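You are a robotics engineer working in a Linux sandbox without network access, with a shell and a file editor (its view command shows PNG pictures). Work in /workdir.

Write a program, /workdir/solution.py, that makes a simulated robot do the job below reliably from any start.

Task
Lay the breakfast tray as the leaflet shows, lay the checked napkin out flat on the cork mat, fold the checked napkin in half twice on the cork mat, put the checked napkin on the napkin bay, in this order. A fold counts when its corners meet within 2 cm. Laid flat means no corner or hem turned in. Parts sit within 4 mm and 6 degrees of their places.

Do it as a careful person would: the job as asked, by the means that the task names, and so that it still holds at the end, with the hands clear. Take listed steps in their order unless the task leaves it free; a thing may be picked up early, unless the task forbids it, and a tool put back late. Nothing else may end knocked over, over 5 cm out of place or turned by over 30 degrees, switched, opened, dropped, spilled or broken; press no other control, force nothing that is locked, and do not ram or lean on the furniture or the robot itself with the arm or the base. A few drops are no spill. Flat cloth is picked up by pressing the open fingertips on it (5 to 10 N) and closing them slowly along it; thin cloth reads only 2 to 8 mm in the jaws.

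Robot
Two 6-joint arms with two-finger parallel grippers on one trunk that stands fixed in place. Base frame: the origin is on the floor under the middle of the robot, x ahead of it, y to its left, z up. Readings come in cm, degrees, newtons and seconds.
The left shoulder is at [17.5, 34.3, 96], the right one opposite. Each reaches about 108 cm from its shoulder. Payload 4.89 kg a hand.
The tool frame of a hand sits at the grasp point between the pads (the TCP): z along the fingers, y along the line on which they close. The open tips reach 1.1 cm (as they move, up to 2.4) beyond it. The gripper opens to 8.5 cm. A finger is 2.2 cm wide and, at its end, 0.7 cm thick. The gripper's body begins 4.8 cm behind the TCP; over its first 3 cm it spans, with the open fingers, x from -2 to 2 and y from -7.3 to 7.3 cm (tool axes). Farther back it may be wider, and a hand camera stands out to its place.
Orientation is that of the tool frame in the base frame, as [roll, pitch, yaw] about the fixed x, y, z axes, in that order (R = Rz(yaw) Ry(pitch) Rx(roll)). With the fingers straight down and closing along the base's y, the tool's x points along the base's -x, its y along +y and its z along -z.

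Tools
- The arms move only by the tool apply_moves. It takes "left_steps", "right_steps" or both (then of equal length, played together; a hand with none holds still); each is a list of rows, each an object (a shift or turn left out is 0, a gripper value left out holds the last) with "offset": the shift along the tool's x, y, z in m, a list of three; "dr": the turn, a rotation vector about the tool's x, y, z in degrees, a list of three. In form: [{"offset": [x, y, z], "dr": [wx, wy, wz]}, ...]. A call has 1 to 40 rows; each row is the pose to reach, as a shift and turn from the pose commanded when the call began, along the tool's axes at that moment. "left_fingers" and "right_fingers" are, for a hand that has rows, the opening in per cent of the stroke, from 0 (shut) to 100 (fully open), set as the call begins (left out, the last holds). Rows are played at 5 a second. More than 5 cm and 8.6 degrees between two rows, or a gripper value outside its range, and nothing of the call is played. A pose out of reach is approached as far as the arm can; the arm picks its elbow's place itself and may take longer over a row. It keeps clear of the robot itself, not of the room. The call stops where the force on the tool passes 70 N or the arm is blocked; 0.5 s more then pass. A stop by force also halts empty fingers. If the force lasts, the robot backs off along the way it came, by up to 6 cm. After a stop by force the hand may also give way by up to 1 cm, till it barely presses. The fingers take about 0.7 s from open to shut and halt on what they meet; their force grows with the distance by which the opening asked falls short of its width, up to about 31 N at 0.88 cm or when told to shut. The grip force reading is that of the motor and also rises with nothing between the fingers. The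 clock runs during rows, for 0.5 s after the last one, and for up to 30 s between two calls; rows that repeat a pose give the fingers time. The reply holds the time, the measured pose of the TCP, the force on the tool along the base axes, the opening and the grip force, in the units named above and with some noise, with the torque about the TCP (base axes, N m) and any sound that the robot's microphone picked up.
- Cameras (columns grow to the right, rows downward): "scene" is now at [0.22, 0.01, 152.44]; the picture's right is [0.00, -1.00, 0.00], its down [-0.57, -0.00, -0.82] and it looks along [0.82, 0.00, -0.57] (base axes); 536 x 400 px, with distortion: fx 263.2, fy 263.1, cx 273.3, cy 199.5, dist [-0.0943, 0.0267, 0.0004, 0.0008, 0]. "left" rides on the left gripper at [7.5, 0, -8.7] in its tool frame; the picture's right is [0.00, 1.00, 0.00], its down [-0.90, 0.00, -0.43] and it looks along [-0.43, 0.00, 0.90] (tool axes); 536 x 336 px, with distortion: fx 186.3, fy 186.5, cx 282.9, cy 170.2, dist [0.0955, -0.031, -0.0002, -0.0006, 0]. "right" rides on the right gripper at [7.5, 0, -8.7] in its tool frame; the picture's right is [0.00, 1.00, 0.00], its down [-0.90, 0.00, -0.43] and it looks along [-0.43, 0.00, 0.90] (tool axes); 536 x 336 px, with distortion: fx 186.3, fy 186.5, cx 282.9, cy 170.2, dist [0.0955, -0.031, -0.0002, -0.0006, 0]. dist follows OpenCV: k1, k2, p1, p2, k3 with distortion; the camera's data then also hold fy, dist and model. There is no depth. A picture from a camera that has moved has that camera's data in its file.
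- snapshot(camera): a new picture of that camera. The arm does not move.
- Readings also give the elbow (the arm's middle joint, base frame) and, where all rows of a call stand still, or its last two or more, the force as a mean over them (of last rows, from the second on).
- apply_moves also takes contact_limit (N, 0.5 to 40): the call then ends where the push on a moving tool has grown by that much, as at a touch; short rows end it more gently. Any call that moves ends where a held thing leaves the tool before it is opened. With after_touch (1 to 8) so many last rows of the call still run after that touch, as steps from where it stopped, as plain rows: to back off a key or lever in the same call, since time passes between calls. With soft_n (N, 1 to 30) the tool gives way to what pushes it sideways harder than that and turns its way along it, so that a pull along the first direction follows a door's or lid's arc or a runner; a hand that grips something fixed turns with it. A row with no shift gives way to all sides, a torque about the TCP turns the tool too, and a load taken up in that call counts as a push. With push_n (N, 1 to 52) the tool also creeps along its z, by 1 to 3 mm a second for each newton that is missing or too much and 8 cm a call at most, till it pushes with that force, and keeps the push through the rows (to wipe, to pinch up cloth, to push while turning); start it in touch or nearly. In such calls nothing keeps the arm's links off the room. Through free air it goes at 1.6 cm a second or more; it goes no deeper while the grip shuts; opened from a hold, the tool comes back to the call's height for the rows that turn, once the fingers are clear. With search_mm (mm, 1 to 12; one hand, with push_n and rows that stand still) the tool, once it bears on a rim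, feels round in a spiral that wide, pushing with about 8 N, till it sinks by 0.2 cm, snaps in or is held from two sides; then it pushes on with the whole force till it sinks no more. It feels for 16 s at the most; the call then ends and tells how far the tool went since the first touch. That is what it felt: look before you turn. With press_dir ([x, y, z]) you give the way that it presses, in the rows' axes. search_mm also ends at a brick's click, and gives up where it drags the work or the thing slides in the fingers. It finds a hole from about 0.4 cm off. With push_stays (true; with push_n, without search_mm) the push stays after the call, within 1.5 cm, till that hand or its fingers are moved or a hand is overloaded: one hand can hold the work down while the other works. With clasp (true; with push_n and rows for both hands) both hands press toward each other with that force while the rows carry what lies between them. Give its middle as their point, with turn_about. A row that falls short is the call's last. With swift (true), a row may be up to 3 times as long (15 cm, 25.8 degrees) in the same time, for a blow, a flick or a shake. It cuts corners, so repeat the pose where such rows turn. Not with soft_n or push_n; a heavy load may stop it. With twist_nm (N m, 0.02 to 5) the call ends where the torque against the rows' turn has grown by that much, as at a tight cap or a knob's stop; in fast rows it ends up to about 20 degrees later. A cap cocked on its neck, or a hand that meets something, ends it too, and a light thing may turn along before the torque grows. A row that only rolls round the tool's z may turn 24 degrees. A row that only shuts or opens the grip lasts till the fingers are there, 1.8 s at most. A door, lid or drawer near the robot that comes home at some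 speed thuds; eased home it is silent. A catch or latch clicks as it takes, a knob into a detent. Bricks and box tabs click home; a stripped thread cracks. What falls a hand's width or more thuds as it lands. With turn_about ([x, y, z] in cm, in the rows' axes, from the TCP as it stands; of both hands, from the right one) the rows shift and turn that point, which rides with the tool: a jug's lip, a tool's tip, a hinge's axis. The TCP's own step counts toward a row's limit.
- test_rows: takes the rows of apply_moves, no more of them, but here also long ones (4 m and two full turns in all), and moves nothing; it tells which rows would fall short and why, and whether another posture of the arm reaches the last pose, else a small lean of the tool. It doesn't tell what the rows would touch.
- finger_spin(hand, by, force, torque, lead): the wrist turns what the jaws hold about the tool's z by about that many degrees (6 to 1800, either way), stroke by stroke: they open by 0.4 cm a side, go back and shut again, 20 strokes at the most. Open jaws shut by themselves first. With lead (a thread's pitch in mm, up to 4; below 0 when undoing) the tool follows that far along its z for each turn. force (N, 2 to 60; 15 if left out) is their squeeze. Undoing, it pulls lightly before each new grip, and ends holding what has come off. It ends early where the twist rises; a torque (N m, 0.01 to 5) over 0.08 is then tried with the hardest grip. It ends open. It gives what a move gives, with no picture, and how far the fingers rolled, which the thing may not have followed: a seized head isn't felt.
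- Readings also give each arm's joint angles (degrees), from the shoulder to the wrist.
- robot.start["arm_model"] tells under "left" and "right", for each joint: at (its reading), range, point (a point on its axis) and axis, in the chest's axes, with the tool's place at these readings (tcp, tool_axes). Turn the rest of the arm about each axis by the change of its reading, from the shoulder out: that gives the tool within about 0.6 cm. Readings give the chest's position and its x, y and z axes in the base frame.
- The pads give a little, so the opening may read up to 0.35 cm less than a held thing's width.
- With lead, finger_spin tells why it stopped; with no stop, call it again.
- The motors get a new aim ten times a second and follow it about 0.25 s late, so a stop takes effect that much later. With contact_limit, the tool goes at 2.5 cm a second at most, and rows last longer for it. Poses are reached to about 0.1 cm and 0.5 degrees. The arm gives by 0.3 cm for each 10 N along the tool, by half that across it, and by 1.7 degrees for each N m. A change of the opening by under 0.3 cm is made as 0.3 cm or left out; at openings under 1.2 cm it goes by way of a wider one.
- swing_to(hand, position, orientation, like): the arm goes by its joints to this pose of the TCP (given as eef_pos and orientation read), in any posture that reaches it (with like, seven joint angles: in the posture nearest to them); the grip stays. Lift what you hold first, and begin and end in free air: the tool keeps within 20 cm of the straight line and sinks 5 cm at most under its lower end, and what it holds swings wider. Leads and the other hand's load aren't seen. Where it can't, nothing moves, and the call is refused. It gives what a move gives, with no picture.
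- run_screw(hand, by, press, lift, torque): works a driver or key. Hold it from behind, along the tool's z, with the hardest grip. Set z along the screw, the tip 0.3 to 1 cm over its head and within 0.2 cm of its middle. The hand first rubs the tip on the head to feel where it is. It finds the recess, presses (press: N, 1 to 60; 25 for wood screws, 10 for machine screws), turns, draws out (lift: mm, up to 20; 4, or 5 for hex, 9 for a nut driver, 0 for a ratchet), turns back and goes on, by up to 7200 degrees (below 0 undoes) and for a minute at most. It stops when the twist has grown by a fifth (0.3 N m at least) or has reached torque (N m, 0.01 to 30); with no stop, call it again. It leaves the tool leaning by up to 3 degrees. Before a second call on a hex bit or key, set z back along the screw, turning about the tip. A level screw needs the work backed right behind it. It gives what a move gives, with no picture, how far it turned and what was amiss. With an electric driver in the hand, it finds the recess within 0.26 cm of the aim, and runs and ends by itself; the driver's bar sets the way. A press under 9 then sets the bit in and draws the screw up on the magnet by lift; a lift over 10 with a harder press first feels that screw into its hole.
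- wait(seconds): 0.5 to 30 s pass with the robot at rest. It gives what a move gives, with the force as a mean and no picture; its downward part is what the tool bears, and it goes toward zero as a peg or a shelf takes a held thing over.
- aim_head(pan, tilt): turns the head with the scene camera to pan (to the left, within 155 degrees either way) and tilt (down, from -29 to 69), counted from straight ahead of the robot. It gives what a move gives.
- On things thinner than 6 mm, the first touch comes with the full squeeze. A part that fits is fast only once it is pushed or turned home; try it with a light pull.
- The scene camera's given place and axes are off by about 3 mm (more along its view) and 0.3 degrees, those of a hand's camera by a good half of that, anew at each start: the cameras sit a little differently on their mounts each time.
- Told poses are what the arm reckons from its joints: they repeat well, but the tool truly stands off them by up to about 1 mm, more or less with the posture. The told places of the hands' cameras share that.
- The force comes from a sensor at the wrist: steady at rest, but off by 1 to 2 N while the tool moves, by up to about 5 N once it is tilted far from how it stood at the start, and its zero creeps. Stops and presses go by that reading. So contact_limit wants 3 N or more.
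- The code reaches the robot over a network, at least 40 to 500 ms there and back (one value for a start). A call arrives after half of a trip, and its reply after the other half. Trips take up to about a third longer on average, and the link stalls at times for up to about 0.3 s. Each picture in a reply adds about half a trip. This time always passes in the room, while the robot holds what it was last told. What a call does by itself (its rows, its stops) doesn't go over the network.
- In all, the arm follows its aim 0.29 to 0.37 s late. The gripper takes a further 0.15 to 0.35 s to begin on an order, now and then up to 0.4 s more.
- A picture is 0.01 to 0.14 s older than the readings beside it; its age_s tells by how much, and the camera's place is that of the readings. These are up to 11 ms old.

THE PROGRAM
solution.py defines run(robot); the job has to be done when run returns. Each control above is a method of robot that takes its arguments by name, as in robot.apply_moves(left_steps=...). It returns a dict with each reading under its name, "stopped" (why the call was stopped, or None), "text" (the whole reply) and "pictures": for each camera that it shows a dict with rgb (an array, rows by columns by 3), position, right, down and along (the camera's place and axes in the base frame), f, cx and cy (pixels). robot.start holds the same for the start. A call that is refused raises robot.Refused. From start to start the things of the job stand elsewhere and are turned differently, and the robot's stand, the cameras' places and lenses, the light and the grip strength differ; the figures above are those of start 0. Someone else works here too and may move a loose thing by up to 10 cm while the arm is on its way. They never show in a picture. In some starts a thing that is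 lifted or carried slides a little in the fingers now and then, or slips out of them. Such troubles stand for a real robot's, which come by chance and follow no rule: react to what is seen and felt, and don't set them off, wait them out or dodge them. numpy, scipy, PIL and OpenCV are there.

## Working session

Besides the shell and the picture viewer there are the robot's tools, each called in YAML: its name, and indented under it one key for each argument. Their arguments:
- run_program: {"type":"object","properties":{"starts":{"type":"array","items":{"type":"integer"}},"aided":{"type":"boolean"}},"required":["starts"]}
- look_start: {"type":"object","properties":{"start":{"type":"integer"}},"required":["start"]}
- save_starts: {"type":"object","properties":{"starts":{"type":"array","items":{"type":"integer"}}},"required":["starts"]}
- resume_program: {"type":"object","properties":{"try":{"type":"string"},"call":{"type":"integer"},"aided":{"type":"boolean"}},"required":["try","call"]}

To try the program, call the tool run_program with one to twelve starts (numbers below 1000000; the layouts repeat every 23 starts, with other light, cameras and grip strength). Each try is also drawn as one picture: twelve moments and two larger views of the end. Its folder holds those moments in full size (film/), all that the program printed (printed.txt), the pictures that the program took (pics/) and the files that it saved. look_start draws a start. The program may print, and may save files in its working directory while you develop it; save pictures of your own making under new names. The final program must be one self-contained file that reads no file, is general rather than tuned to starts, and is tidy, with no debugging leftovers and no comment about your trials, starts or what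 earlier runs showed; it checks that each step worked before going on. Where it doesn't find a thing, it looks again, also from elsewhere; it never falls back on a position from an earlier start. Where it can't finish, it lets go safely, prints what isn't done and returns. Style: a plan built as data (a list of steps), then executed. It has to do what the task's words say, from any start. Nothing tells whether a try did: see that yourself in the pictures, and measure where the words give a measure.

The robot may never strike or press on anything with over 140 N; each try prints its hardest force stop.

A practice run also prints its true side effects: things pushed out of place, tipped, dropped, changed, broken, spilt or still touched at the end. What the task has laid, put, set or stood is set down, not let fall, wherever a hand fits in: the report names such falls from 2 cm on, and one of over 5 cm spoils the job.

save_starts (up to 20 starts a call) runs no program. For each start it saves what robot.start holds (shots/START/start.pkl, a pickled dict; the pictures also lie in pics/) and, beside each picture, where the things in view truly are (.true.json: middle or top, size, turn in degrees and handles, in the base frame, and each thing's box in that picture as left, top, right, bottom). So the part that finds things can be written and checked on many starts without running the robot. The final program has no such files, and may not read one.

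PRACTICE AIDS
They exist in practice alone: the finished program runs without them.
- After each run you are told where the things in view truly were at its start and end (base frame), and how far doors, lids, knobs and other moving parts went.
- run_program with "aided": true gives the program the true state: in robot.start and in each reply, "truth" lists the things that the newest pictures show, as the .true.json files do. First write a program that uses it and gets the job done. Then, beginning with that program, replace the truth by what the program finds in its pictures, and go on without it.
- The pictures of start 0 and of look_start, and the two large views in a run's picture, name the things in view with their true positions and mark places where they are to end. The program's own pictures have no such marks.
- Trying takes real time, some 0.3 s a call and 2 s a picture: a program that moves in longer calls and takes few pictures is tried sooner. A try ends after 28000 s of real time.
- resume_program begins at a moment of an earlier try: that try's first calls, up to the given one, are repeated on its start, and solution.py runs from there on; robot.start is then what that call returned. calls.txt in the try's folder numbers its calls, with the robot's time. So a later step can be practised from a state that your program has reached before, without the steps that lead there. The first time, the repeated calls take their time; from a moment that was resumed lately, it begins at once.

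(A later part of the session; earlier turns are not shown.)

```bash
cd /workdir/dev; cat cloth.py
```

```text
# ---------------------------------------------------------------- laying the napkin out

PINCH_GAP, PINCH_INSET, PINCH_PUSH = 3.4, 1.3, 7.0
TOP_LAYER_INSET = 6.0       # a pinch that far from a corner catches the top layer alone
TIP_FLAW, HEM_FLAW, DOUBTFUL_TIP, WHOLE_HEM = 1.15, 0.8, 0.85, NAPKIN - 1.6


def other(hand):
    return HANDS[1 - HANDS.index(hand)]


def together(steps):
    """Turns a list of {hand: pose} into {hand: list of poses}."""
    return {hand: [step[hand] for step in steps] for hand in steps[0]}


def tips_at(q, spot, height=0.0):
    """The pose, moved so that the lowest edge of the shut fingertips is that high over cloth at a spot."""
    r = axes(q)
    edge = -r[:, :2] @ (np.clip(5 * r[2, :2], -1, 1) * [1.1, 0.7])
    return np.r_[np.r_[spot, TABLE_Z + 0.25 + height] - tip_reach(0) * r[:, 2] - edge, q[3:]]


class ClothWork:
    """What all the work with the napkin shares."""

    def __init__(self, body, table):
        self.body, self.table = body, table

    def on_mat(self, dx, dy, height):
        return np.r_[self.table.mat + [dx, dy], TABLE_Z + height]

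    def parked(self, hand):
        return pose(self.on_mat(-27, 36 * SIDE[hand], 24))

    def alone(self, hand, q, gap):
        """Brings one hand to a pose over the mat, the other one out of its way."""
        body, idle = self.body, other(hand)
        body.raise_to(HANDS, TABLE_Z + 11)
        if length(body.at(idle)[:2] - q[:2]) < 24:
            body.move({idle: self.parked(idle)})
        body.move({hand: q, idle: self.parked(idle)}, {hand: gap}, rest=1)

    def look(self, hand, target, distance, yaw=None, height=0.1):
        self.alone(hand, view_pose(hand, np.r_[target, TABLE_Z], distance, yaw), STROKE)
        return ClothView(self.body.snap(hand), self.table.mat, height=height)

    def look_in_bay(self):
        bay = self.table.on_tray(BAY)
        self.alone("left", view_pose("left", np.r_[bay, TABLE_Z], 26, 0), STROKE)
        return ClothView(self.body.snap("left"), bay, bay, 16.0, height=1.1, mat_half=BAY_HALF)

    def survey(self):
        for hand, shift in (("right", [-7, -1]), ("left", [-2, 6]), ("right", [-14, -8])):
            view = self.look(hand, self.table.mat + shift, 43, 0)
            rep(f"survey {view.area:.0f}", [])
            if view.area > 40:
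                return view
        raise Trouble("the napkin is not to be seen on the mat")

    def reaching(self, hand, spot, height, yaw):
        place = np.r_[spot, TABLE_Z + height + 2.7]
        q = leaning(hand, place, yaw, level_tips=height < 5)
        return tips_at(within_reach(hand, pose(place, yaw)) if q is None else q, spot, height)

    def tips(self, hand):
        q = self.body.at(hand)
        return q[:2] - tips_at(q, np.zeros(2))[:2]

    def holds(self, hand):
        return 0.04 < self.body.gap(hand) < 1.6

    def pinch(self, poses, slack=0.0, push=PINCH_PUSH, gap=PINCH_GAP):
        """Presses the open fingertips on the cloth and shuts them; two hands first slide together by slack each."""
        body = self.body
        low = (0.2 - tip_reach(0) + tip_reach(gap)) * UP
        body.move({h: [moved(q, 3.5 * UP), moved(q, low)] for h, q in poses.items()}, {h: gap for h in poses},
                  step=3, rest=1)
        body.stay(poses, rows=4, push_n=push)
        if slack:
            body.go({h: moved(body.at(h), slack * unit(heading(poses[other(h)] - poses[h]))) for h in poses},
                    step=0.5, push_n=push)
        rep("pushed", list(poses))
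        body.stay(poses, 0, rows=5, push_n=push)
        rep('shut', list(poses))
        body.go({h: moved(body.at(h), 1.5 * UP) for h in poses}, {h: 0 for h in poses})
        rep("pinched", list(poses))

    def check_grip(self, hands=HANDS):
        if not all(self.holds(h) for h in hands):
            raise Trouble("the napkin is not in the fingers")

    def let_go(self, hands, gap=3.0):
        """Opens the fingers and draws them back along their own length."""
        body = self.body
        body.stay(hands, gap, rows=4)
        body.go({h: within_reach(h, moved(body.at(h), -7 * axes(body.at(h))[:, 2])) for h in hands}, step=1.8)
        rep("let go", list(hands))

    def slide(self, start, legs):
        """Presses on the napkin with the open fingers and moves it as a whole; a leg is (place, turn)."""
        body = self.body
        q = tips_at(pose(np.zeros(3)), start)
        shifts = [np.r_[place - start, 0, turn, 0, 0] for place, turn in legs]
        hand = next((h for h in HANDS if all(reaches(h, moved(q + shift, 7 * UP)) for shift in [0] + shifts)), None)
        if hand is None:
            raise Undone("no hand reaches the napkin to slide it")
        self.alone(hand, moved(q, 7 * UP), STROKE)
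        body.move({hand: moved(q, -0.8 * UP)}, step=2, rest=1)
        body.stay([hand], rows=4, push_n=5)
        body.move({hand: [body.at(hand) + shift for shift in shifts]}, step=1.2, rest=1, push_n=5)
        body.move({hand: moved(body.at(hand), 6 * UP)})

    def set_free(self):
        """After a mishap: brings what the hands still hold down on the mat, and lets go."""
        body = self.body
        busy = [h for h in HANDS if self.holds(h)]
        if len(busy) == 1 and body.at(busy[0])[2] > TABLE_Z + 7:
            hand, idle = busy[0], other(busy[0])
            body.move({idle: self.parked(idle)}, {idle: STROKE})
            spot = self.table.mat + [4, -4 * SIDE[hand]]
            body.move({hand: [self.reaching(hand, p, z, radial(hand, spot))
                              for p, z in ((spot - [20, 0], 22), (spot, 1))]})
        elif len(busy) == 2 and body.at("left")[2] > TABLE_Z + 7:
            shift = self.table.mat - (self.tips("left") + self.tips("right")) / 2
            body.move({h: self.reaching(h, self.tips(h) + shift, 1.5, body.at(h)[3]) for h in HANDS})
        self.let_go(HANDS)


class Spreading(ClothWork):
    """The napkin is hung up by two neighbouring corners and drawn onto the mat; turned-in tips are combed out."""

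    last_held = np.zeros(2)     # the right hand's last corner; taking it again would change little

    def corner_grip(self, hand, tip, inward, partner=None):
        """The pose that pinches a corner along its diagonal and keeps the hem to a partner untwisted, or None."""
        yaw, slack = wrap(heading(inward) + 90, radial(hand, tip), 180), 90
        if partner is not None:
            yaw, slack = wrap(wrap(yaw, heading(partner - tip), 180), radial(hand, tip)), 40
        options = []
        for turn in range(-slack, slack + 1, 10):
            q = leaning(hand, np.r_[tip, TABLE_Z + 8], yaw + turn, level_tips=True, most=34)
            if q is not None and self.table.room(q := tips_at(q, tip + PINCH_INSET * inward), PINCH_GAP) > 0.8:
                options.append((abs(turn) + 1.5 * length(q[4:]), q))
        return min(options, key=lambda o: o[0])[1] if options else None

    def take(self, grips, inset=PINCH_INSET):
        """Looks at corners from close by and pinches them; grips maps a hand to (corner, pose). Returns a corner."""
        body = self.body
        hover = {h: within_reach(h, moved(q, 7 * UP)) for h, (_, q) in grips.items()}
        if len(grips) == 1:
            self.alone(*next(iter(hover.items())), STROKE)
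        else:
            body.move({"right": within_reach("right", moved(hover["right"], [0, -4, 6]))})
        empty = list(grips)
        for deeper in (0.0, 0.2, 0.6):
            body.move({h: hover[h] for h in empty}, {h: STROKE for h in empty}, rest=2)
            poses = {}
            for h in empty:
                corner, q = grips[h]
                view = ClothView(body.snap(h), self.table.mat, corner.tip, 12.0, 0.07)
                near = [c for c in view.corners() if length(c.tip - corner.tip) < 3.5]
                log("aim", h, corner.tip, corner.score, [(c.tip.round(2).tolist(), round(c.score, 2)) for c in near])
                if near:
                    corner = max(near, key=lambda c: c.score - 0.12 * length(c.tip - corner.tip))
                elif not view.area or length(view.outline(view.cloth) - corner.tip).min() > 1.5:
                    raise Trouble("the napkin is no longer where it was seen")
                poses[h] = tips_at(q, corner.tip + (inset + deeper) * corner.inward)
            self.pinch(poses, slack=1.5 * (len(poses) - 1))
            empty = [h for h in grips if not self.holds(h)]
            if not empty:
                return corner
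        raise Trouble("the fingers do not catch the cloth")

    def lay_down(self, turn=0):
        """Both hands hang the napkin out at the table's edge and draw it over that edge onto the mat.

        If they turn out to hold a diagonal, the left one lets go instead, and the answer is False."""
        body, mat = self.body, self.table.mat
        ends, yaws = {h: self.tips(h) for h in HANDS}, {h: body.at(h)[3] for h in HANDS}
        middle, span = (ends["left"] + ends["right"]) / 2, ends["left"] - ends["right"]
        final = {"left": -50, "right": 50 + turn}

        def pair(centre, height, width, share=1.0):
            across = unit(heading(span) + share * (90 - heading(span)))
            return {h: self.reaching(h, centre + SIDE[h] * width / 2 * across, height,
                                     yaws[h] + share * (final[h] - yaws[h]))
                    for h in HANDS}

        front, width = mat + [-28.5, -2], min(length(span), NAPKIN - 4) - 1
        body.move(together([pair(middle, 12, width, 0)] + [
            pair(middle + s * (front - middle), 12 + 20 * min(1, 1.5 * s), width, s) for s in (0.33, 0.67, 1.0)]))
        taut = body.go(pair(front, 32, NAPKIN + 4), contact_limit=3.0, step=1.0)
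        rep("taut")
        self.check_grip()
        if not taut:
            body.move(pair(front, 32, NAPKIN - 8))
            body.stay(["left"], 3.0, rows=4)
            body.move({"left": self.parked("left")})
            return False
        width = length(self.tips("left") - self.tips("right")) - 0.8
        far = mat + [NAPKIN / 2 - 5.0, min(-2, 11.5 - width / 2)]
        body.move(together([pair(front, 32, width), pair(front, 20, width), pair(front + [14, 0], 12, width),
                            pair(far - [6, 0], 3.5, width), pair(far, 1.0, width)]), step=3.5, rest=1)
        rep(f"laid {width:.1f}")
        self.last_held = self.tips("right")
        self.let_go(HANDS)
        return True

    def draw_out(self, turn):
        """The right hand hangs the napkin at the table's edge and draws it across the mat; the left one looks at it."""
        body = self.body
        way = [(-14, 4, 30), (-28.5, 15, 32), (-28.5, 15, 21), (-14, 3, 14), (10, -15, 5)]
        if self.tips("right")[0] < self.table.mat[0] - 21:
            way[0] = (-24, 10, 30)
        body.move({"left": self.parked("left"), "right": within_reach("right", moved(body.at("right"), 12 * UP))},
                  {"left": STROKE})
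        places = [self.on_mat(*p) for p in way]
        body.move({"right": [within_reach("right", pose(p, max(45 + turn, radial("right", p) - 172)))
                             for p in places]}, step=4)
        rep("drawn out", ["right"])
        body.move({"left": view_pose("left", self.on_mat(-10, 2, 0), 33)}, rest=1)
        view = ClothView(body.snap("left"), self.table.mat)
        self.check_grip(["right"])
        if not view.area:
            raise Trouble("the napkin is not to be seen on the mat")
        return view

    def take_one(self, corners, inset=PINCH_INSET):
        for corner in corners:
            q = self.corner_grip("right", corner.tip + (inset - PINCH_INSET) * corner.inward, corner.inward)
            if q is not None:
                self.last_held = corner.tip
                return self.take({"right": (corner, q)}, inset)
        raise Trouble("no corner of the napkin is within reach")

    def take_second(self, view, tip):
        inward = unit(heading(view.xy[view.cloth & (length(view.xy - tip) < 4)].mean(0) - tip))
        log("shoulder", tip, inward)
        for deeper in (0.0, 0.5, 1.0):
            q = self.corner_grip("left", tip + deeper * inward, inward)
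            if q is None:
                raise Trouble("the left hand does not reach the napkin")
            self.body.move({"left": within_reach("left", moved(q, 8 * UP))}, {"left": STROKE})
            self.pinch({"left": q})
            if self.holds("left"):
                break
        self.check_grip()

    def open_heap(self, view, inset):
        """Draws the napkin out by a corner, then lays it down by that corner and the next, or its widest point."""
        corners = (view if view.area > 300 else self.look("right", view.middle, 25)).corners()
        corners.sort(key=lambda c: 0.3 * (length(c.tip - self.last_held) < 6) - c.score)
        log("open heap", inset)
        first, turn, changed_corner, turned_over = self.take_one(corners, inset), 0, False, False
        for _ in range(4):
            view, held = self.draw_out(turn), self.tips("right")
            line, corners = view.outline(view.cloth), view.corners()
            reach, leftward = length(line - held), unit(heading(view.middle - held) - 90)
            neighbours = [c.tip for c in corners if c.score > 0.8 and 22 < length(c.tip - held) < NAPKIN
                          and (first.score < 0.8 or (c.kind + first.kind) % 2)]
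            free = [tip for tip in neighbours if (tip - held) @ leftward > 2]
            unfit = (reach < min(26, reach.max() - 6)) | (line[:, 0] < self.table.mat[0] - 20)
            aside = (line - held) @ leftward - 10 * unfit
            tip = free[0] if free else line[np.argmax(aside)]
            log("drawn", view.area, reach.max(), "WPR"[first.kind], first.score, len(free), len(neighbours), length(tip - held), [("WPR"[c.kind], c.tip.round(1).tolist(), round(c.score, 2), round(length(c.tip - held))) for c in corners[:4]])
            if not neighbours and reach.max() < 33 and not changed_corner:
                self.body.move({"right": self.reaching("right", held, 0.8, 45 + turn)})
                self.let_go(["right"])
                first = self.take_one([c for c in corners if length(c.tip - held) > reach.max() - 4])
                turn, changed_corner = 0, True
                continue
            if free or turned_over or (length(tip - held) < 33 and not neighbours):
                self.take_second(view, tip)
                if self.lay_down(turn):
                    return
            turn, turned_over = -180 - turn, True
        raise Trouble("two neighbouring corners of the napkin are not to be had")

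    def hem_grips(self, left, right):
        grips = {"left": (left, self.corner_grip("left", left.tip, left.inward, right.tip)),
                 "right": (right, self.corner_grip("right", right.tip, right.inward, left.tip))}
        return grips if all(q is not None for _, q in grips.values()) else None

    def free_hem(self, view):
        """Grips at the two ends of a whole hem that lies open, or None."""
        corners, options = [c for c in view.corners() if c.score > 0.62], []
        for a in corners:
            for b in corners:
                hem = a.tip - b.tip
                askew = max(min(abs(wrap(heading(e) - heading(hem), 0, 180)) for e in c.edges) for c in (a, b))
                if (a.score + b.score > 1.55 and NAPKIN - 3 < length(hem) < NAPKIN + 1.5
                        and askew < 15 and hem[1] > 0.4 * NAPKIN):
                    options.append((a.score + b.score + 0.2 * ((a.kind + b.kind) % 2), self.hem_grips(a, b)))
        return max((o for o in options if o[1]), key=lambda o: o[0], default=(0, None))[1]

    def comb(self, depth, place, inward):
        """Strokes outward just over the cloth with the shut fingertips, to turn a flap back; False if out of reach."""
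        stroke = [(2 * depth + 2.2, 7), (2 * depth + 2.2, 0.1), (0.3, 0.1), (0.3, 5)]
        options = []
        for hand, roll, turn in product(HANDS, (0, 90, 180, 270), (-30, 0, 30)):
            way = radial(hand, place)
            yaw = wrap(heading(inward) + 90 + roll, way)
            for tilt in range(0, 61, 4):
                poses = [tips_at(pose(np.zeros(3), yaw, tilt * unit(way + turn)), place + s * inward, z)
                         for s, z in stroke]
                if all(reaches(hand, q) for q in poses[::-1]):
                    if min(self.table.room(q) for q in poses) > 0.9:
                        cost = (tilt + roll % 180 / 4 + abs(yaw - way) / 15
                                + 0.1 * length(self.body.at(hand)[:2] - place))
                        options.append((cost, hand, poses))
                    break
        if not options:
            return False
        _, hand, poses = min(options, key=lambda o: o[0])
        self.alone(hand, within_reach(hand, moved(poses[0], 3 * UP)), 0)
        self.body.move({hand: [poses[0], moved(poses[1], 1.5 * UP)]}, step=3)
        self.body.move({hand: poses[1:3]}, step=0.7, rest=1)
        rep(f"combed {depth:.1f}", [hand])
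        self.body.move({hand: [moved(poses[2], 1.0 * UP), poses[3]]}, {hand: 2.0}, step=0.7)
        return True

    def see_flaws(self, hand, tip, inward):
        """A corner's flaws from close by (see ClothView.flaws), or None."""
        yaw = wrap(heading(inward) + 90, radial(hand, tip), 180)
        self.alone(hand, view_pose(hand, np.r_[tip + 2 * inward, TABLE_Z], 24, yaw), STROKE)
        view = ClothView(self.body.snap(hand), self.table.mat, tip + 5 * inward, 14.0, 0.08)
        return view.flaws(tip, inward) if view.area > 60 else None

    def draw_back(self, middle, drift):
        """Slides the napkin back by its leading side, so that it does not crumple."""
        start = middle + drift - 9 * drift / length(drift)
        self.slide(start, [(start - drift, 0)])
        rep(f"drawn back {drift.round(1)}", [])

    def smooth(self, quad, leeway):
        """Looks at each corner from close by and turns back what is turned in; tells whether all is flat.

        From above a tip that is turned in looks like one that only stands up, so one that the fingers have bent is
        combed once to be sure. A standing tip springs back; leeway is how much more of that will do."""
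        drift = np.zeros(2)
        for k, hand, bent in ((0, "left", True), (3, "right", True), (1, "left", False), (2, "right", False)):
            before, home = np.inf, None
            for combed in range(5):
                flaws = self.see_flaws(hand, quad.tips[k] + drift, quad.inward[k])
                if flaws and combed:
                    drift = flaws[0][1] - home
                    if length(drift) > 1.5 and not self.is_on_mat(quad.tips + 1.5 * drift):
                        self.draw_back(quad.middle, drift)
                        flaws = self.see_flaws(hand, home, quad.inward[k])
                rep(f"corner {k} {flaws and [round(float(f[0]), 2) for f in flaws]} {flaws and flaws[0][1].round(1)}", [])
                if flaws is None:
                    return False
                home = home if combed else flaws[0][1] - drift
                drift = flaws[0][1] - home
                limits = (DOUBTFUL_TIP if bent and not combed else TIP_FLAW, HEM_FLAW, HEM_FLAW)
                excess = [flaw[0] - most for flaw, most in zip(flaws, limits)]
                worst = max(flaw[0] - most for flaw, most in zip(flaws, (TIP_FLAW, HEM_FLAW, HEM_FLAW)))
                stuck, before = combed == 4 or worst > before - 0.1, worst
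                if max(excess) < leeway * stuck:
                    break
                if (stuck and combed > 1) or not self.comb(*flaws[np.argmax(excess)]):
                    return False
        return self.is_on_mat(quad.tips + drift)

    def is_on_mat(self, points):
        return np.abs(points - self.table.mat).max() < MAT_HALF

    def clear_bay(self):
        """Takes a napkin that has come unfolded in the bay back to the mat."""
        view = self.look_in_bay()
        if view.area > 80:
            q = tips_at(pose(np.zeros(3)), view.middle, 1.5)
            self.body.move({"left": moved(q, 8 * UP)})
            self.pinch({"left": q})
            self.body.move({"left": moved(q, [-6, 0, 28])})
            self.set_free()

    def lay_by_hem(self, grips):
        self.take(grips)
        if not self.lay_down():
            raise Trouble("the hands did not hold one hem")

    def spread(self):
        """Lays the napkin down again and again till it is flat; a way that has not helped is not repeated."""
        hem_tries, failed, leeway, heap_area = 0, False, 0.1, 0.0
        if self.table.napkin is not None:
            self.clear_bay()
            heap_area = NAPKIN ** 2 / 2
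        while self.body.has_time():
            view = self.survey()
            quad = view.quad() if view.area > 0.87 * NAPKIN ** 2 else None
            log("quad", *((quad.tips, quad.sides, quad.short) if quad else ()))
            try:
                if quad and quad.sides.min() > WHOLE_HEM and self.is_on_mat(quad.tips) and not failed:
                    if self.smooth(quad, leeway):
                        return
                    view, hem_tries, leeway = self.survey(), 0, min(0.5, leeway + 0.15)
                    quad = view.quad()
                if quad and hem_tries < (3 if quad.sides[2] > WHOLE_HEM and not failed else 1):
                    grips = self.hem_grips(quad.corner(1), quad.corner(2))
                else:
                    grips = None if hem_tries else self.free_hem(view)
                hem_tries, failed = hem_tries + 1 if grips else 0, False
                if grips:
                    self.lay_by_hem(grips)
                else:
                    doubled, heap_area = 250 < view.area < min(1.15 * heap_area, 0.7 * NAPKIN ** 2), view.area
                    self.open_heap(view, TOP_LAYER_INSET if doubled else PINCH_INSET)
            except Trouble as trouble:
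                print(f"laying the napkin out anew: {trouble}")
                log("TROUBLE", str(trouble))
                failed = True
                self.set_free()
        raise Trouble("the napkin does not come to lie flat")
```

```bash
cd /workdir/dev; cat fold.py; cat x2.py x3.py dv.py; diff bk054_tray.py tray.py
```

```text
# ---------------------------------------------------------------- folding the napkin

TABLE_EDGE = -22.8      # from the mat's middle
LINE_GRIP, HEM_GRIP = 13.3, 5.5     # each hand's distance from the cloth's middle, for the first and the second fold
STACK_GRIP = (2.0, 2.9)     # from the four corners; a tip that stands up stays beside the fingers
LEVEL_DIP, SCOOP_GAP, LINE_GAP = 10.0, 4.6, 2.7
LAYER_GAPS = {2: (0.04, 0.23), 4: (0.25, 0.6)}      # what the jaws read on so many layers
SHEET, STRIP, SQUARE = np.array([[31.1, 31.1], [15.7, 31.1], [15.9, 15.7]])


def line_poses(centre, height, way=0.0, tilt=0.0, splay=0):
    """Both hands on a line across the heading way, leaning that way by tilt.

    For reach each may lean toward the other by up to splay, which keeps its two tips level; then both lean on."""
    for lean in np.arange(tilt, 50, 2.0):
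        poses = {}
        for hand, inward in product(HANDS, range(splay, -1, -2)):
            outward = SIDE[hand] * unit(way + 90)
            q = tips_at(pose(np.zeros(3), way - 90 * SIDE[hand], lean * unit(way) - inward * outward),
                        centre + LINE_GRIP * outward, height)
            if reaches(hand, q, ARM_REACH - 0.3):
                poses[hand] = q
        if len(poses) == 2:
            return poses
    raise Trouble(f"the arms do not reach the napkin at {centre.round()}")


def hem_pose(hand, spot, height, dip, way=0.0, skew=0.0):
    """The pose for a hem that lies between the fingers; the cloth runs from them along the heading way, down by dip."""
    yaw = -90 * SIDE[hand]
    for d in dip + np.arange(50.0) * np.sign(33 - dip):
        r = Rot.from_euler("ZYZ", [way, d, skew], degrees=True).as_matrix() @ axes(pose(np.zeros(3), yaw, (90, 0)))
        q = posed(np.r_[spot, TABLE_Z + height] - tip_reach(0) * r[:, 2], r, yaw + way)
        if reaches(hand, q):
            return q
    raise Trouble(f"the {hand} arm does not reach the napkin at {np.round(spot)}")


def both_at_hem(centre, height, dip, way=0.0):
    return {h: hem_pose(h, centre + SIDE[h] * HEM_GRIP * unit(way + 90), height, dip, way, -12 * SIDE[h])
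            for h in HANDS}


def left_at_hem(spot, height, dip, way=0.0):
    return {"left": hem_pose("left", spot, height, dip, way, -way)}


def noses(grip, edge, back, height, dip=LEVEL_DIP, gap=SCOOP_GAP):
    """A grip's poses, with the foremost corner of each lower fingertip that far back from the edge and that high."""
    poses = grip(edge - [back + 1, 0], height + 1, dip)
    for q in poses.values():
        r = axes(q)
        nose = r @ [1.1 * np.sign(r[0, 0]), -gap / 2 * np.sign(r[2, 1]), tip_reach(gap)]
        q[[0, 2]] = edge[0] - back - nose[0], TABLE_Z + height - nose[2]
    return poses


def way_under(grip, edge):
    """A grip's way from above the table's edge to in front of it, the lower fingers below the top."""
    return [grip(edge, 15, 55)] + [noses(grip, edge, *p) for p in ((3.5, 5, 30), (3.5, -1, 18), (2.8, -2.9))]


class Folding(ClothWork):
    """One layer is pinched off the mat; several are taken by their faces where they overhang the table's edge."""

    def edge_at(self, y, room):
        """The place on the table's edge that is nearest to y, but no farther than room from the mat's middle."""
        table = self.table
        return np.array([table.edge, np.clip(y, table.mat[1] - room, table.mat[1] + room)])

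    def feel_edge(self):
        """Finds the face of the table's edge by touch."""
        body = self.body
        self.table.edge = self.table.mat[0] + TABLE_EDGE
        edge = self.edge_at(20, 18)
        way = way_under(left_at_hem, edge) + [noses(left_at_hem, edge, 1.3, -2.0)]
        self.alone("left", way[0]["left"], SCOOP_GAP)
        body.move(together(way), rest=1)
        touched = body.go(noses(left_at_hem, edge, -1.2, -2.0), step=0.15, contact_limit=3.5)
        self.table.edge += body.at("left")[0] - way[-1]["left"][0] - 1.3
        rep(f"at face {self.table.edge:.2f} {bool(touched)}", [])
        body.move(together(way[-2::-1]))
        if not touched:
            raise Trouble("the table's edge is not to be felt")

    def see_as(self, size, near, short_by=0.0):
        """A view of the napkin; it has to lie as a rectangle of that size, less what may overhang."""
        for again in (False, True):
            near = self.survey().middle if again else near
            view = self.look("left", near, 12 + size.max(), 0, 0.14 * SHEET.prod() / size.prod())
            if view.area > 0.6 * size.prod():
                quad = view.quad()
                excess = quad.sides - np.tile(size[::-1], 2)
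                rep(f"SEE {misfit(self.body)} {view.area:.0f} {view.grain():.1f} {excess.round(1)} {quad.short.round(1)} {quad.tips[1].round(1)} {quad.tips[2].round(1)}", [])
                if (excess.max() < 1.6 and (excess + [0, short_by, 0, short_by]).min() > -1.6
                        and quad.short.max() < 2.4 + short_by):
                    return view
        raise Undone("the napkin does not lie as it should")

    def take_line(self, middle, way):
        """Pinches the cloth at two points of the line of checks that runs through middle, across the heading way."""
        body, empty = self.body, HANDS
        body.raise_to(HANDS, TABLE_Z + 11)
        body.move({h: within_reach(h, moved(q, [-4, 10 * SIDE[h], 0])) for h, q in line_poses(middle, 11, way).items()})
        for push, gap in ((PINCH_PUSH, LINE_GAP), (9.5, LINE_GAP), (9.5, PINCH_GAP)):
            body.move({h: line_poses(middle, 6, way, splay=24)[h] for h in empty}, {h: STROKE for h in empty}, rest=2)
            poses = {}
            for h in empty:
                spot = middle + SIDE[h] * (LINE_GRIP - 1) * unit(way + 90)
                shift = ClothView(body.snap(h), self.table.mat, spot, 12, 0.07).on_line(spot, way, 4) - spot
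                log("line", spot, shift)
                poses[h] = moved(line_poses(middle, 0, way, splay=24)[h], shift)
            self.pinch(poses, push=push, gap=gap)
            empty = [h for h in HANDS if not self.holds(h)]
            if not empty:
                return
        raise Trouble("the fingers do not catch the cloth")

    def fold_once(self):
        """Lifts the napkin by its middle line, hangs it in front of the table, and draws it back on over the edge."""
        body, view = self.body, self.see_as(SHEET, self.table.mat - [4, 2])
        way, edge, hang = view.grain(), self.edge_at(-8, 4), (NAPKIN - PINCH_GAP) / 2
        middle, front = view.on_line(view.on_line(view.middle, way, 12), way + 90, 12), edge - [4.2, 0]
        self.take_line(middle, way)
        body.move(together([line_poses(middle, z, way, splay=24) for z in (3, 9)] + [
            line_poses(middle + s * (front - middle), hang + z, way * (1 - s))
            for s, z in ((0.1, 1), (0.4, 3), (0.7, 3), (1, 3))]), step=3)
        body.move(line_poses(front, hang - 6), step=3, rest=2)
        self.check_grip()
        body.move(together([line_poses(edge + [s, 0], z, 0, tilt) for s, z, tilt in
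                            ((1.3, hang - 7, -10), (8.3, 3, -25), (hang + 2.8, 1.0, -35))]), step=2, rest=1)
        rep("laid")
        body.stay(HANDS, 2.2, rows=4)
        body.go({h: within_reach(h, moved(body.at(h), [4, 0, 5.5])) for h in HANDS}, step=1.8)
        self.table.napkin = edge + [10, 0]

    def turn_strip(self):
        """Slides the strip round, so that one of its ends points to the table's edge."""
        view = self.see_as(STRIP, self.table.napkin)
        rep("STRIP", [])
        start, end = view.quad().middle, self.edge_at(0, 12) + [NAPKIN / 2 + 2, 0]
        self.slide(start, [(np.array([end[0], start[1]]), 0), (end, -90 - view.grain())])
        self.table.napkin = end

    def overhang(self, size, edge, over):
        """Slides the near hem that far over the edge; returns its middle, as if it did not droop, and its heading."""
        goal, depth = edge - [over, 0], size[0]
        for slid in range(5):
            view = self.see_as(size, self.table.napkin, 3.0 + over)
            quad, way = view.quad(), view.grain()
            if not slid and abs(quad.sides[1::2].mean() - size[0]) < 1.0:
                depth = (size[0] + quad.sides[1::2].mean()) / 2
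            hem = quad.tips[[0, 3]].mean(0) - depth * unit(way)
            log("hem", hem - goal, way, depth)
            if abs(hem[0] - goal[0]) + size[1] / 2 * abs(unit(way)[1]) < 0.4 + 0.1 * slid and abs(hem[1] - goal[1]) < 2:
                return hem, way
            self.slide(hem + 7 * unit(way), [(goal + [7, 0] + 0.15 * unit(heading(goal - hem)), -way)])
            self.table.napkin = goal + [size[0] / 2, 0]
        raise Undone("the napkin does not slide to the table's edge")

    def take_hem(self, grip, edge, layers):
        """Scoops the drooping hem up with the lower fingers of a grip, and shuts them on all its layers."""
        body, way = self.body, way_under(grip, edge)
        hands, (least, most) = list(way[0]), LAYER_GAPS[layers]
        scoop = [noses(grip, edge, *p) for p in ((0.35, -2.9), (0.35, -1.8), (0.6, -1.2), (0.8, -0.2), (0.3, -0.1))]
        body.move(together(way), {h: SCOOP_GAP for h in hands}, rest=1)
        body.move(together(scoop), step=0.5, rest=1)
        rep("scooped", hands)
        body.move(noses(grip, edge, 0.3, 0.5, gap=0), {h: 0 for h in hands}, step=0.3, rest=2)
        body.stay(hands, 0, rows=3)
        shots("taken", hands)
        if not all(least < body.gap(h) < most for h in hands):
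            body.move(scoop[-1], {h: SCOOP_GAP for h in hands}, step=0.3, rest=2)
            body.move(together(way[-2::-1]), step=2)
            raise Trouble(f"the fingers do not hold {layers} layers")

    def hem_corner(self, hand, near):
        """Where the near hem and the side of the cloth meet, on that hand's side."""
        view = ClothView(self.body.snap(hand), self.table.mat, near, 11.0, 0.07, 0.2)
        x, y = ((view.outline(view.cloth) - near) * [1, SIDE[hand]]).T if view.area else np.zeros((2, 0))
        hem = x[(x < 4.5) & (y < -2) & (y > -6.5)]
        side = y[(np.abs(x - np.median(hem) - 3) < 1.5) & (y > -4)] if len(hem) else []
        if not len(side):
            raise Trouble("the napkin's lower hem is not to be seen")
        return near + [np.median(hem), SIDE[hand] * np.median(side)]

    def fold_again(self):
        """Takes the strip's near end, draws the other onto the mat over the edge, and brings the first back over it."""
        body, edge = self.body, self.edge_at(0, 12)
        hem, askew = self.overhang(STRIP[::-1], edge, 2.0)
        edge[1] = hem[1]

        def follow(points, step, origin=edge, way=0.0):
            body.move(together([both_at_hem(origin + s * unit(way), z, dip, way) for s, z, dip in points]),
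                      step=step, rest=2)
            self.check_grip()

        ready = both_at_hem(edge, 15, 55)
        body.move({"left": ready["left"], "right": moved(ready["right"], [0, -14, 0])})
        self.take_hem(both_at_hem, edge, 2)
        depth = np.mean([(body.at(h)[:3] + tip_reach(0) * axes(body.at(h))[:, 2])[0] for h in HANDS]) - hem[0]
        follow([(0, 4, 25), (1, 14, 60), (0, 27, 90), (-4, 31, 90), (-4, 23, 90)], 3.5)
        follow([(3, 22, 90), (12, 19, 90), (22.5, 17, 90), (21.5, 12.5, 80), (15.5, 7.5, 60)], 2.3)
        left, right = (self.hem_corner(h, edge + [4.5, SIDE[h] * STRIP[0] / 2]) for h in HANDS)
        rep(f"B {left.round(2)} {right.round(2)} depth {depth:.2f}", [])
        way, lower = heading(left - right) - 90, (left + right) / 2
        follow([(4, 3.5, 45), (0, 1.6, 35)], 1.5, lower + depth * unit(way), way - askew)
        rep("laid")
        self.let_go(HANDS, 1.8)
        self.table.napkin = lower + [NAPKIN / 4, 0]

    def carry_to_bay(self):
        """The left hand takes the four corners together, hangs the napkin by them and lays it along its diagonal."""
        body, bay, edge = self.body, self.table.on_tray(BAY), self.edge_at(min(-4, self.table.mat[1] + 8), 12)
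        rep("SQUARE", [])
        edge[1] = self.overhang(SQUARE, edge, 2.3)[0][1] + SQUARE[1] / 2 - STACK_GRIP[1]
        self.take_hem(left_at_hem, edge, 4)
        end, out = bay + (SQUARE / 2 - STACK_GRIP) * [-1, 1] + [0.6, 0], unit(-45)
        hanging = [(edge, 4, 25, -20), (edge + [5, -3], 14, 60, -45),
                   (edge + [10, -2], 22.5, 85, -45), (end + 20 * out, 22.5, 85, -45)]
        laying = [(end + 16 * out, 15, 75, -45), (end + 7 * out, 6, 58, -35), (end, 2.0, 62, -20)]
        body.move(together([left_at_hem(*p) for p in hanging]), step=2.5, rest=3)
        self.check_grip(["left"])
        body.move(together([left_at_hem(*p) for p in laying]), step=2, rest=1)
        self.let_go(["left"], 1.8)

    def check_bay(self):
        view = self.look_in_bay()
        quad = view.quad() if view.area > 0.8 * SQUARE.prod() else None
        rep(f"END {misfit(self.body)} {view.area:.0f} {quad and quad.sides.round(1)} {quad and (quad.middle - self.table.on_tray(BAY)).round(1)}", [])
        if (quad is None or abs(np.median(quad.sides) - SQUARE.mean()) > 2
                or length(quad.middle - self.table.on_tray(BAY)) > 3.5):
            raise Undone("the napkin does not lie folded in the bay")

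# experiment: spread several times
def run(robot):
    body, table = Body(robot), Table()
    w = {kind: kind(body, table) for kind in (TrayWork, Spreading, Folding)}
    dev_setup(body, table, w)
    global CAP, COMB_HEIGHT; CAP=480; COMB_HEIGHT=(0.1,-0.1)[START_NO%2]
    try:
        w[TrayWork].find_boards()
        M=table.mat
        for part,off,z in ((GLASS,(14.25,39.3),74.6),(SALT,(14.6,29.25),74.6),(CUP,(5.65,39.5),74.6),(POT,(6.05,29.5),74.6),(LID,(6.05,29.5),78.4),(EGG,(5.65,39.5),77.1)):
            table.stances[part]=standing(M+off,z)
        S=w[Spreading]
        for k in range(5):
            if attempt("spread", S.spread): break
            rep("DONE lay the napkin out flat", [])
            q=S.survey().quad(); g=S.hem_grips(q.corner(1),q.corner(2))
            if g is None or attempt("relay", S.lay_by_hem, g): S.set_free()
    except Cut: print('cut')

_run=run
def dev_first(i): return 1
def run(robot):
    global PLAN
    PLAN=PLAN[:3]
    _setup=dev_setup
    def setup(b,t,w):
        _setup(b,t,w); w[TrayWork].disturbed=True
    globals()['dev_setup']=setup
    try: _run(robot)
    except Cut: print('cut')

import os,re
RUN_NO,START_NO=map(int,re.search(r'(\d+)_start(\d+)',os.getcwd()).groups())
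def truth_corners(b): return np.array(b.T['checked napkin']['own_corners']) if 'checked napkin' in b.T else np.zeros((4,3))
def misfit(b):
    c=truth_corners(b); d=c[:,None]-c[None]
    return f"planar {length(d[...,:2]).max():.1f} 3d {length(d).max():.1f}"
def dev_first(i): return i
def dev_setup(b,t,w):
    global FRESH_STARTS
    FRESH_STARTS=1
    c0=b.call
    def call(c,**a):
        if b.last.get('t',0)>CAP and not OUT: OUT.append(1); log('OUT OF TIME'); raise Cut()
        return c0(c,**a)
    b.call=call
CAP=900; OUT=[]
class Cut(BaseException): pass
196a197,209
>     def descend(self, take, steps_aside):
>         """Lowers the open hand; tells whether it got there. A finger that lands on a rim steps aside from it."""
>         body, across = self.body, axes(take)[:, 1]
>         for _ in range(1 + steps_aside):
>             unloaded = np.array(body.last["left_moment"])
>             if not body.go({"left": take}, step=0.5, rest=1, contact_limit=5):
>                 return True
>             side = np.sign(np.cross(UP, body.last["left_moment"] - unloaded) @ across)
>             rep(f"blocked {side} {unloaded} {body.last['left_moment']} {across.round(2)} {take.round(1)}", ["left"])
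>             take, above = moved(take, -0.6 * side * across), body.at("left")[2] + 1.2
>             body.move({"left": [moved(body.at("left"), 1.2 * UP), np.r_[take[:2], above, take[3:]]]}, rest=2)
>         return False
> 
201c214
<         if body.go({"left": take}, step=0.5, rest=1, contact_limit=5):
---
>         if not self.descend(take, 0 if is_upright(stance) else 3):
205c218
<         if score < 0.22 or length(seen - stance) > 0.8:
---
>         if score < 0.22 or length((seen - stance)[:3] @ axes(take) * [1, 0.4, 1]) > 0.8:
```

```bash
cd /workdir/dev; cat vis.py; cat /tmp/g.py; cat mk.sh full.sh fin.py ex.py
```

```text
# ---------------------------------------------------------------- seeing the napkin

TABLE_Z, MAT_HALF, NAPKIN, CHECK = 74.0, 21.5, 31.2, 1.95


class TopView:
    """A picture redrawn as a map of a level plane: rows along x, columns along y."""

    def __init__(self, pic, centre, half, z=TABLE_Z, res=0.1):
        self.pic, self.res, self.origin = pic, res, np.asarray(centre, float)[:2] - half
        steps = np.arange(0, 2 * half, res)
        self.xy = self.origin + np.stack(np.meshgrid(steps, steps, indexing="ij"), -1)
        px = pic.project(np.dstack([self.xy, np.full(self.xy.shape[:2], z)])).astype(np.float32)
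        self.rgb = cv2.remap(pic.rgb, px[..., 0], px[..., 1], cv2.INTER_LINEAR)
        self.seen = cv2.remap(pic.free, px[..., 0], px[..., 1], cv2.INTER_NEAREST) > 0
        log = np.log(cv2.GaussianBlur(self.rgb.astype(np.float32), (0, 0), 0.1 / res) + 5)
        self.red, self.yellow = log[..., 0] - log[..., 1], log[..., 1] - log[..., 2]

    def at(self, layer, xy):
        ij = (np.asarray(xy) - self.origin) / self.res
        return ndimage.map_coordinates(layer, [ij[..., 0], ij[..., 1]], order=1, mode="nearest", output=float)

    def square(self, centre, half):
        return (np.abs(self.xy - np.asarray(centre)[:2]) < half).all(-1)

    def outline(self, mask):
        found = cv2.findContours(mask.astype(np.uint8), cv2.RETR_EXTERNAL, cv2.CHAIN_APPROX_NONE)[0]
        return self.origin + max(found, key=cv2.contourArea)[:, 0, ::-1] * self.res


class Corner:
    """A corner of the napkin; kind is the tone of its check (0 white, 1 pink, 2 red): neighbours differ by one."""

    def __init__(self, tip, edges, kind=0, score=0.0):
        self.tip, self.edges, self.kind, self.score = tip, edges, kind, score
        inward = (edges / np.linalg.norm(edges, axis=1, keepdims=True)).sum(0)
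        self.inward = inward / np.linalg.norm(inward)


class ClothView(TopView):
    """The napkin on a square of cork or wood (its middle, and half its side): outline, checks and free corners."""

    def __init__(self, pic, mat, centre=None, half=30.0, res=0.1, height=0.1, mat_half=MAT_HALF):
        super().__init__(pic, mat if centre is None else centre, half, TABLE_Z + height, res)
        on_mat = self.square(mat, mat_half - 0.5)
        self.cloth = np.zeros_like(on_mat)
        self.area = 0.0
        whole = TopView(pic, mat, mat_half - 0.5, res=0.2)
        if whole.seen.sum() < 200:
            return
        cork = whole.seen & (whole.yellow > np.percentile(whole.yellow[whole.seen], 99.3) - 0.2)
        self.red -= np.median(whole.red[cork])
        self.yellow -= np.median(whole.yellow[cork])
        self.cover = np.where(on_mat, ramp(self.yellow, -0.08, -0.26),
                              ramp(self.yellow, -0.22, -0.31) * ramp(self.red, -0.42, -0.33))
        self.cover = np.maximum(self.cover, ramp(self.red, 0.25, 0.4) * (self.yellow < -0.05)) * self.seen
        solid = ndimage.binary_opening(self.cover > 0.5, iterations=int(round(0.2 / res)))
        labels, n = ndimage.label(solid)
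        region = self.square(mat, mat_half + 1)
        reds = ndimage.sum((self.red > 0.35) & region, labels, np.arange(1, n + 1)) * res ** 2
        if n and reds.max() > 1.0:
            near = ndimage.binary_dilation(labels == 1 + np.argmax(reds), iterations=int(round(0.3 / res)))
            self.cloth = ndimage.binary_fill_holes(near & (self.cover > 0.5))
            self.area = self.cloth.sum() * res ** 2
            self.middle = self.xy[self.cloth].mean(0)
        inside = np.where(ndimage.binary_erosion(self.cloth), 1.0, self.cover * ndimage.binary_dilation(self.cloth))
        white, red = ramp(self.red, -0.07, -0.19), ramp(self.red, 0.15, 0.35)
        self.tones = [white * inside, (1 - white - red) * inside, red * inside]
        self.bare = np.where(self.seen, 1 - inside, 0.4)

    def wave(self, headings, about=None, within=None):
        """The stripes that run across each heading: their strength and their phase at the point about."""
        use = self.cloth & self.seen
        if within:
            use &= length(self.xy - about) < within
        skip = max(1, int(0.3 / self.res))
        use, xy, red = (a[::skip, ::skip] for a in (use, self.xy, self.red))
        if use.sum() < 20:
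            return np.zeros(np.shape(headings), complex)
        along = (xy[use] - (self.middle if about is None else about)) @ unit(headings).T
        return (red[use] - red[use].mean()) @ np.exp(-1j * np.pi * along / CHECK) / use.sum()

    def sharpest(self, way, about, within):
        """The heading near way across which the stripes run."""
        ways = way + np.arange(-5, 5.01, 0.25)
        return ways[np.argmax(abs(self.wave(ways, about, within)))]

    def grain(self, about=None, within=None):
        """The heading of the checks' lines that is nearest to straight ahead."""
        best = 0.0
        for steps in (np.arange(-45, 45, 1.5), np.arange(-1.5, 1.5, 0.1)):
            strength = sum(abs(self.wave(best + steps + k, about, within)) for k in (0, 90))
            best += steps[np.argmax(strength)]
        return best

    def on_line(self, point, way, within=5.0):
        """The point, shifted along the heading way onto the nearest line between two rows of checks."""
        phase = np.degrees(np.angle(self.wave(np.array(way), point, within)))
        return point - wrap(phase + 90, 0, 180) / 180 * CHECK * unit(way)

    def peaks(self, span=1.5, widest=128.0):
        """Sharp points of the outline, each with the headings of its two sides."""
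        if not self.area:
            return []
        line = ndimage.gaussian_filter1d(self.outline(self.cloth), 0.1 / self.res, axis=0, mode="wrap")
        k = int(span / self.res / 1.15)
        back, ahead = np.roll(line, k, 0) - line, np.roll(line, -k, 0) - line
        cos = (back * ahead).sum(1) / (np.linalg.norm(back, axis=1) * np.linalg.norm(ahead, axis=1) + 1e-9)
        cos[self.at(self.cloth.astype(float), line + (back + ahead) / 3) < 0.5] = -1
        best = (cos == ndimage.maximum_filter1d(cos, k + 1, mode="wrap")) & (cos > np.cos(np.radians(widest)))
        return [(line[i], heading(back[i]), heading(ahead[i])) for i in np.flatnonzero(best)]

    def corners(self):
        """Fits the pattern of a corner (two by two checks with bare ground around) to every peak."""
        ticks = (np.arange(2)[:, None] + [0.15, 0.5, 0.85]).ravel()
        inner = np.stack(np.meshgrid(ticks, ticks), -1).reshape(-1, 2)
        rim = np.array([[s, t] for s in np.r_[-0.2, ticks] for t in (-0.14, -0.35)])
        outer = np.vstack([rim, rim[:, ::-1]])
        w_in, w_out = np.exp(-0.45 * inner.sum(1)), np.exp(-0.7 * outer.max(1))
        odd = inner.astype(int)
        patterns = [(odd[:, 0] ^ i) + (odd[:, 1] ^ j) for i in (0, 1) for j in (0, 1)]

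        def rate(q):
            edges = CHECK * q[:, 4:6, None] * unit(q[:, 2:4])
            at_in, at_out = (q[:, None, :2] + pts @ edges for pts in (inner, outer))
            tones = np.stack([self.at(t, at_in) for t in self.tones])
            match = np.stack([tones[p, :, np.arange(len(p))].T @ w_in for p in patterns]) / w_in.sum()
            bare = self.at(self.bare, at_out) @ w_out / w_out.sum()
            skew = np.abs(np.cos(np.radians(q[:, 2] - q[:, 3])))
            strain = ((q[:, 4:6] - 1) ** 2).sum(1) + 0.6 * skew ** 2
            return match.max(0) * bare - 0.45 * strain, match.argmax(0), edges

        rng = np.random.default_rng(0)
        found = []
        for tip, one, two in self.peaks():
            q = np.r_[tip, one, two, 1, 1]
            for spread in (1, 1, 0.7, 0.5, 0.3, 0.2):
                tries = np.vstack([q, q + rng.normal(size=(90, 6)) * spread * [0.12, 0.12, 6, 6, 0.08, 0.08]])
                score, kind, edges = rate(tries)
                i = np.argmax(score)
                q = tries[i]
            found.append(Corner(q[:2], edges[i], (0, 1, 1, 2)[kind[i]], score[i]))
        found.sort(key=lambda c: -c.score)
        return [c for i, c in enumerate(found) if all(np.linalg.norm(c.tip - d.tip) > 1.5 for d in found[:i])]

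    def quad(self):
        """The outline as four straight hems."""
        line = self.outline(self.cloth)
        normals = unit(self.grain() + np.array([0, 90, 180, 270]))
        slopes = np.arange(-0.1, 0.101, 0.01)
        hems = []
        for k in range(4):
            out, run = (line - self.middle) @ normals[k], (line - self.middle) @ normals[(k + 1) % 4]
            side = (out > 0.5 * out.max()) & (run > run.min() + 3.5) & (run < run.max() - 3.5)
            level = out[side] - slopes[:, None] * run[side]
            offsets = np.percentile(level, [50, 70, 85], axis=1)
            miss = level - offsets[..., None]
            cost = (np.minimum(np.abs(miss), 0.5) + np.maximum(miss - 0.5, 0)).mean(-1) + 0.3 * np.abs(slopes)
            i, j = np.unravel_index(np.argmin(cost), cost.shape)
            hems.append(np.r_[normals[k] - slopes[j] * normals[(k + 1) % 4], offsets[i, j]])
        pairs = [np.array([hems[k], hems[(k + 1) % 4]]) for k in range(4)]
        return Quad(self.middle + [np.linalg.solve(p[:, :2], p[:, 2]) for p in pairs], line)

    def flaws(self, tip, inward):
        """Where the cloth stays short of its hems near a corner: (depth, place, way inward), the tip first."""
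        line = self.outline(self.cloth)
        about = tip + 8 * inward
        ways = [self.sharpest(heading(inward) + turn, about, 8) for turn in (-45, 45)]
        hems, flaws = [], []
        for way, across in (ways, ways[::-1]):
            depth, run = (line - tip) @ unit(way), (line - tip) @ unit(across)
            side = (depth < 4) & (run > 3.5) & (run < 13) & (self.at(ndimage.minimum_filter(self.seen, 7), line) > 0.5)
            if side.sum() < 30:
                return None
            spot = tip + np.linalg.solve(unit(np.array([way, across])),
                                         [np.percentile(depth[side], 25) + CHECK - 0.2, 7])
            edge = self.on_line(spot, way, 5) - CHECK * unit(way)
            hems.append(edge @ unit(way))
            dents = (line[side] - edge) @ unit(way)
            flaws.append((dents.max(), line[side][np.argmax(dents)] - dents.max() * unit(way), unit(way)))
        tip = np.linalg.solve(unit(np.array(ways)), hems)
        return [(((line - tip) @ inward).min(), tip, inward)] + flaws


class Quad:
    """Where the hems meet (far left, near left, near right, far right), and how far the cloth stays short of that."""

    def __init__(self, tips, outline):
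        self.tips, self.middle = tips, tips.mean(0)
        self.sides = length(tips - np.roll(tips, 1, 0))
        runs = [np.roll(tips, k, 0) - tips for k in (1, -1)]
        inward = sum(r / length(r)[:, None] for r in runs)
        self.inward = inward / length(inward)[:, None]
        self.short = np.array([((outline - t) @ i).min() for t, i in zip(tips, self.inward)])

    def corner(self, k):
        return Corner(self.tips[k] + self.short[k] * self.inward[k], self.inward[[k, k]])
import sys,time; sys.path.insert(0,'/workdir/dev')
import importlib.util,numpy as np
sp=importlib.util.spec_from_file_location('S','/workdir/dev/final054.py'); S=importlib.util.module_from_spec(sp); sys.modules['S']=S; sp.loader.exec_module(S)
from S import *
def best(table,part,stance,tilt,base=None):
    gap=part.grip[1]+JAW_ROOM; options=[(-np.inf,None)]
    for spin in range(0,360,10):
        q=holding(part,stance,radial("left",stance)+spin,tilt)
        if reaches("left",q) and reaches("left",hovering(q)):
            points=hand_points(q,gap)
            room=min(1.5,table.clearance(points,(part,base)),5*(points[:,2].min()-TRAY_FLOOR),table.tray[0]+TRAY_SIZE[0]/2+2-points[:,0].max())
            level=abs(axes(q)[2,1]); strain=abs(q[3]-radial("left",q))/150+(length(q[4:])/30)**2/2
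            options.append((room-strain-6*level,q))
    return max(options,key=lambda o:o[0])
def pair(table,part,a,b,tl):
    P=[(best(table,part,a,t),best(table,part,b,t),t) for t in tl]
    return max(P,key=lambda p:p[0][0]+p[1][0]-abs(p[2])/50)
if __name__=='__main__':
  from multiprocessing import Pool
  def job(a):
    m,pn,well,where=a; part=globals()[pn]; t=Table(); t.tray=np.array([m[0],m[1]+34.5,0.]); seat=t.seat(well)
    spot=t.on_tray(BAY) if where=='bay' else t.on_tray((11,18))
    out=[]
    for st in likely_stances(part,spot,True)[1:]:
        p=pair(t,part,st,seat,range(-64,65,8)); out.append(f'{p[0][0]:5.1f}/{p[1][0]:4.1f}')
    return f'{m} {pn:5s} {where:4s} '+' '.join(out)
  J=[(m,pn,w,wh) for m in ((85,-7),(90,-12),(85,3),(85,-17)) for pn,w in (('SALT','far right'),('GLASS','far left'),('CUP','near left'),('POT','near right')) for wh in ('bay','far')]
  print('head heading 0,30,...')
  with Pool(8) as P:
    for r in P.map(job,J): print(r)
#!/bin/bash
cd /workdir/dev
cat "$@" > /workdir/solution.py
python3 -m py_compile /workdir/solution.py
#!/bin/bash
cd /workdir/dev; ./mk.sh base.py vis.py see.py ex.py dv.py table.py tray.py cloth.py fold.py plan.py dw.py
import re,ast,collections,py_compile
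src=''.join(open(f'/workdir/dev/{m}.py').read() for m in 'base vis see table tray cloth fold plan'.split())
out=[l for l in src.split('\n') if not re.match(r'\s*(log|rep|shots|dev_setup)\(|\s*index = dev_first',l)]
s='\n'.join(out).rstrip('\n')+'\n'
s=re.sub(r'\n{4,}','\n\n\n',s)
open('/workdir/solution.py','w').write(s)
py_compile.compile('/workdir/solution.py',doraise=True)
t=ast.parse(s)
loads=collections.Counter(); stores=collections.Counter()
for n in ast.walk(t):
    if isinstance(n,ast.Name): (loads if isinstance(n.ctx,ast.Load) else stores)[n.id]+=1
    elif isinstance(n,ast.Attribute): (loads if isinstance(n.ctx,ast.Load) else stores)[n.attr]+=1
    elif isinstance(n,(ast.FunctionDef,ast.ClassDef)): stores[n.name]+=1
    elif isinstance(n,ast.arg): stores[n.arg]+=1
    elif isinstance(n,ast.alias): stores[(n.asname or n.name)]+=1
print('unused',[k for k in stores if not loads[k]])
import builtins
names={n.id for n in ast.walk(t) if isinstance(n,ast.Name) and isinstance(n.ctx,ast.Load)}
hs={n.name for n in ast.walk(t) if isinstance(n,ast.ExceptHandler)}
print('undefined',[k for k in names if k not in stores and k not in hs and not hasattr(builtins,k)])
for f in ast.walk(t):
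    if isinstance(f,ast.FunctionDef):
        st={n.id for n in ast.walk(f) if isinstance(n,ast.Name) and isinstance(n.ctx,ast.Store)}|{a.arg for a in f.args.args}
        ld={n.id for n in ast.walk(f) if isinstance(n,ast.Name) and isinstance(n.ctx,ast.Load)}
        if st-ld-{'_','self'}: print('local unused',f.name,st-ld-{'_','self'})
L=s.split('\n'); print(len(L),'lines; over 120:',sum(len(l)>120 for l in L),'over 130:',sum(len(l)>130 for l in L))

import time, json, builtins, traceback
_LOG=open('log.txt','w')
_B=[None]
def log(*a):
    a=[np.round(x,2).tolist() if isinstance(x,(np.ndarray,float,np.floating)) else x for x in a]
    builtins.print(f"[{_B[0].last.get('t')} c{_B[0].n}]" if _B[0] else '',*a,file=_LOG,flush=True)
TRUTHS=[]
_init=Body.__init__
def init_log(self,robot):
    _init(self,robot); _B[0]=self; self.n=0; self.T={t['name']:t for t in robot.start.get('truth') or []}
Body.__init__=init_log
_call=Body.call
def call_log(self,c,**a):
    self.n+=1
    _call(self,c,**a)
    self.T.update({t['name']:t for t in self.last.get('truth') or []})
    if c!='snapshot' and self.last['stopped']: log('   stop:',self.last['stopped'][:110])
Body.call=call_log
_snap=Body.snap
def snap_log(self,cam):
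    p=_snap(self,cam)
    TRUTHS.append(dict(cam=cam,n=self.n,t=self.last.get('t'),truth=self.last.get('truth'),gap={h:self.gap(h) for h in HANDS},q={h:self.at(h).tolist() for h in HANDS}))
    json.dump(TRUTHS,open('truths.json','w'))
    return p
Body.snap=snap_log
_go=Body.go
def go_log(self,ways,*a,**k):
    r=_go(self,ways,*a,**k)
    if r=='the arm fell short': log('   SHORT',{h:(np.atleast_2d(w)[-1].round(1).tolist(),self.at(h).round(1).tolist()) for h,w in ways.items()},[l for l in self.last['text'].split('\n') if ':' not in l[:26]][:2])
    return r
Body.go=go_log
def rep(tag,hs=HANDS):
    b=_B[0]; n=b.T.get('checked napkin')
    s=' | '.join(f"{h[0]} {b.at(h).round(1).tolist()} F{b.last[h+'_ft_force']} g{b.gap(h)}/{b.last[h+'_grip_force']}".replace(', ',',') for h in hs)
    log(f"{tag}: {s}", str(n['own_corners']).replace(' ','')+f" {n['lies_open']}" if n else '')
def shots(tag,hs=HANDS):
    b=_B[0]
    for h in hs: b.snap(h); TRUTHS[-1]['tag']=tag
    rep(tag,hs)
```

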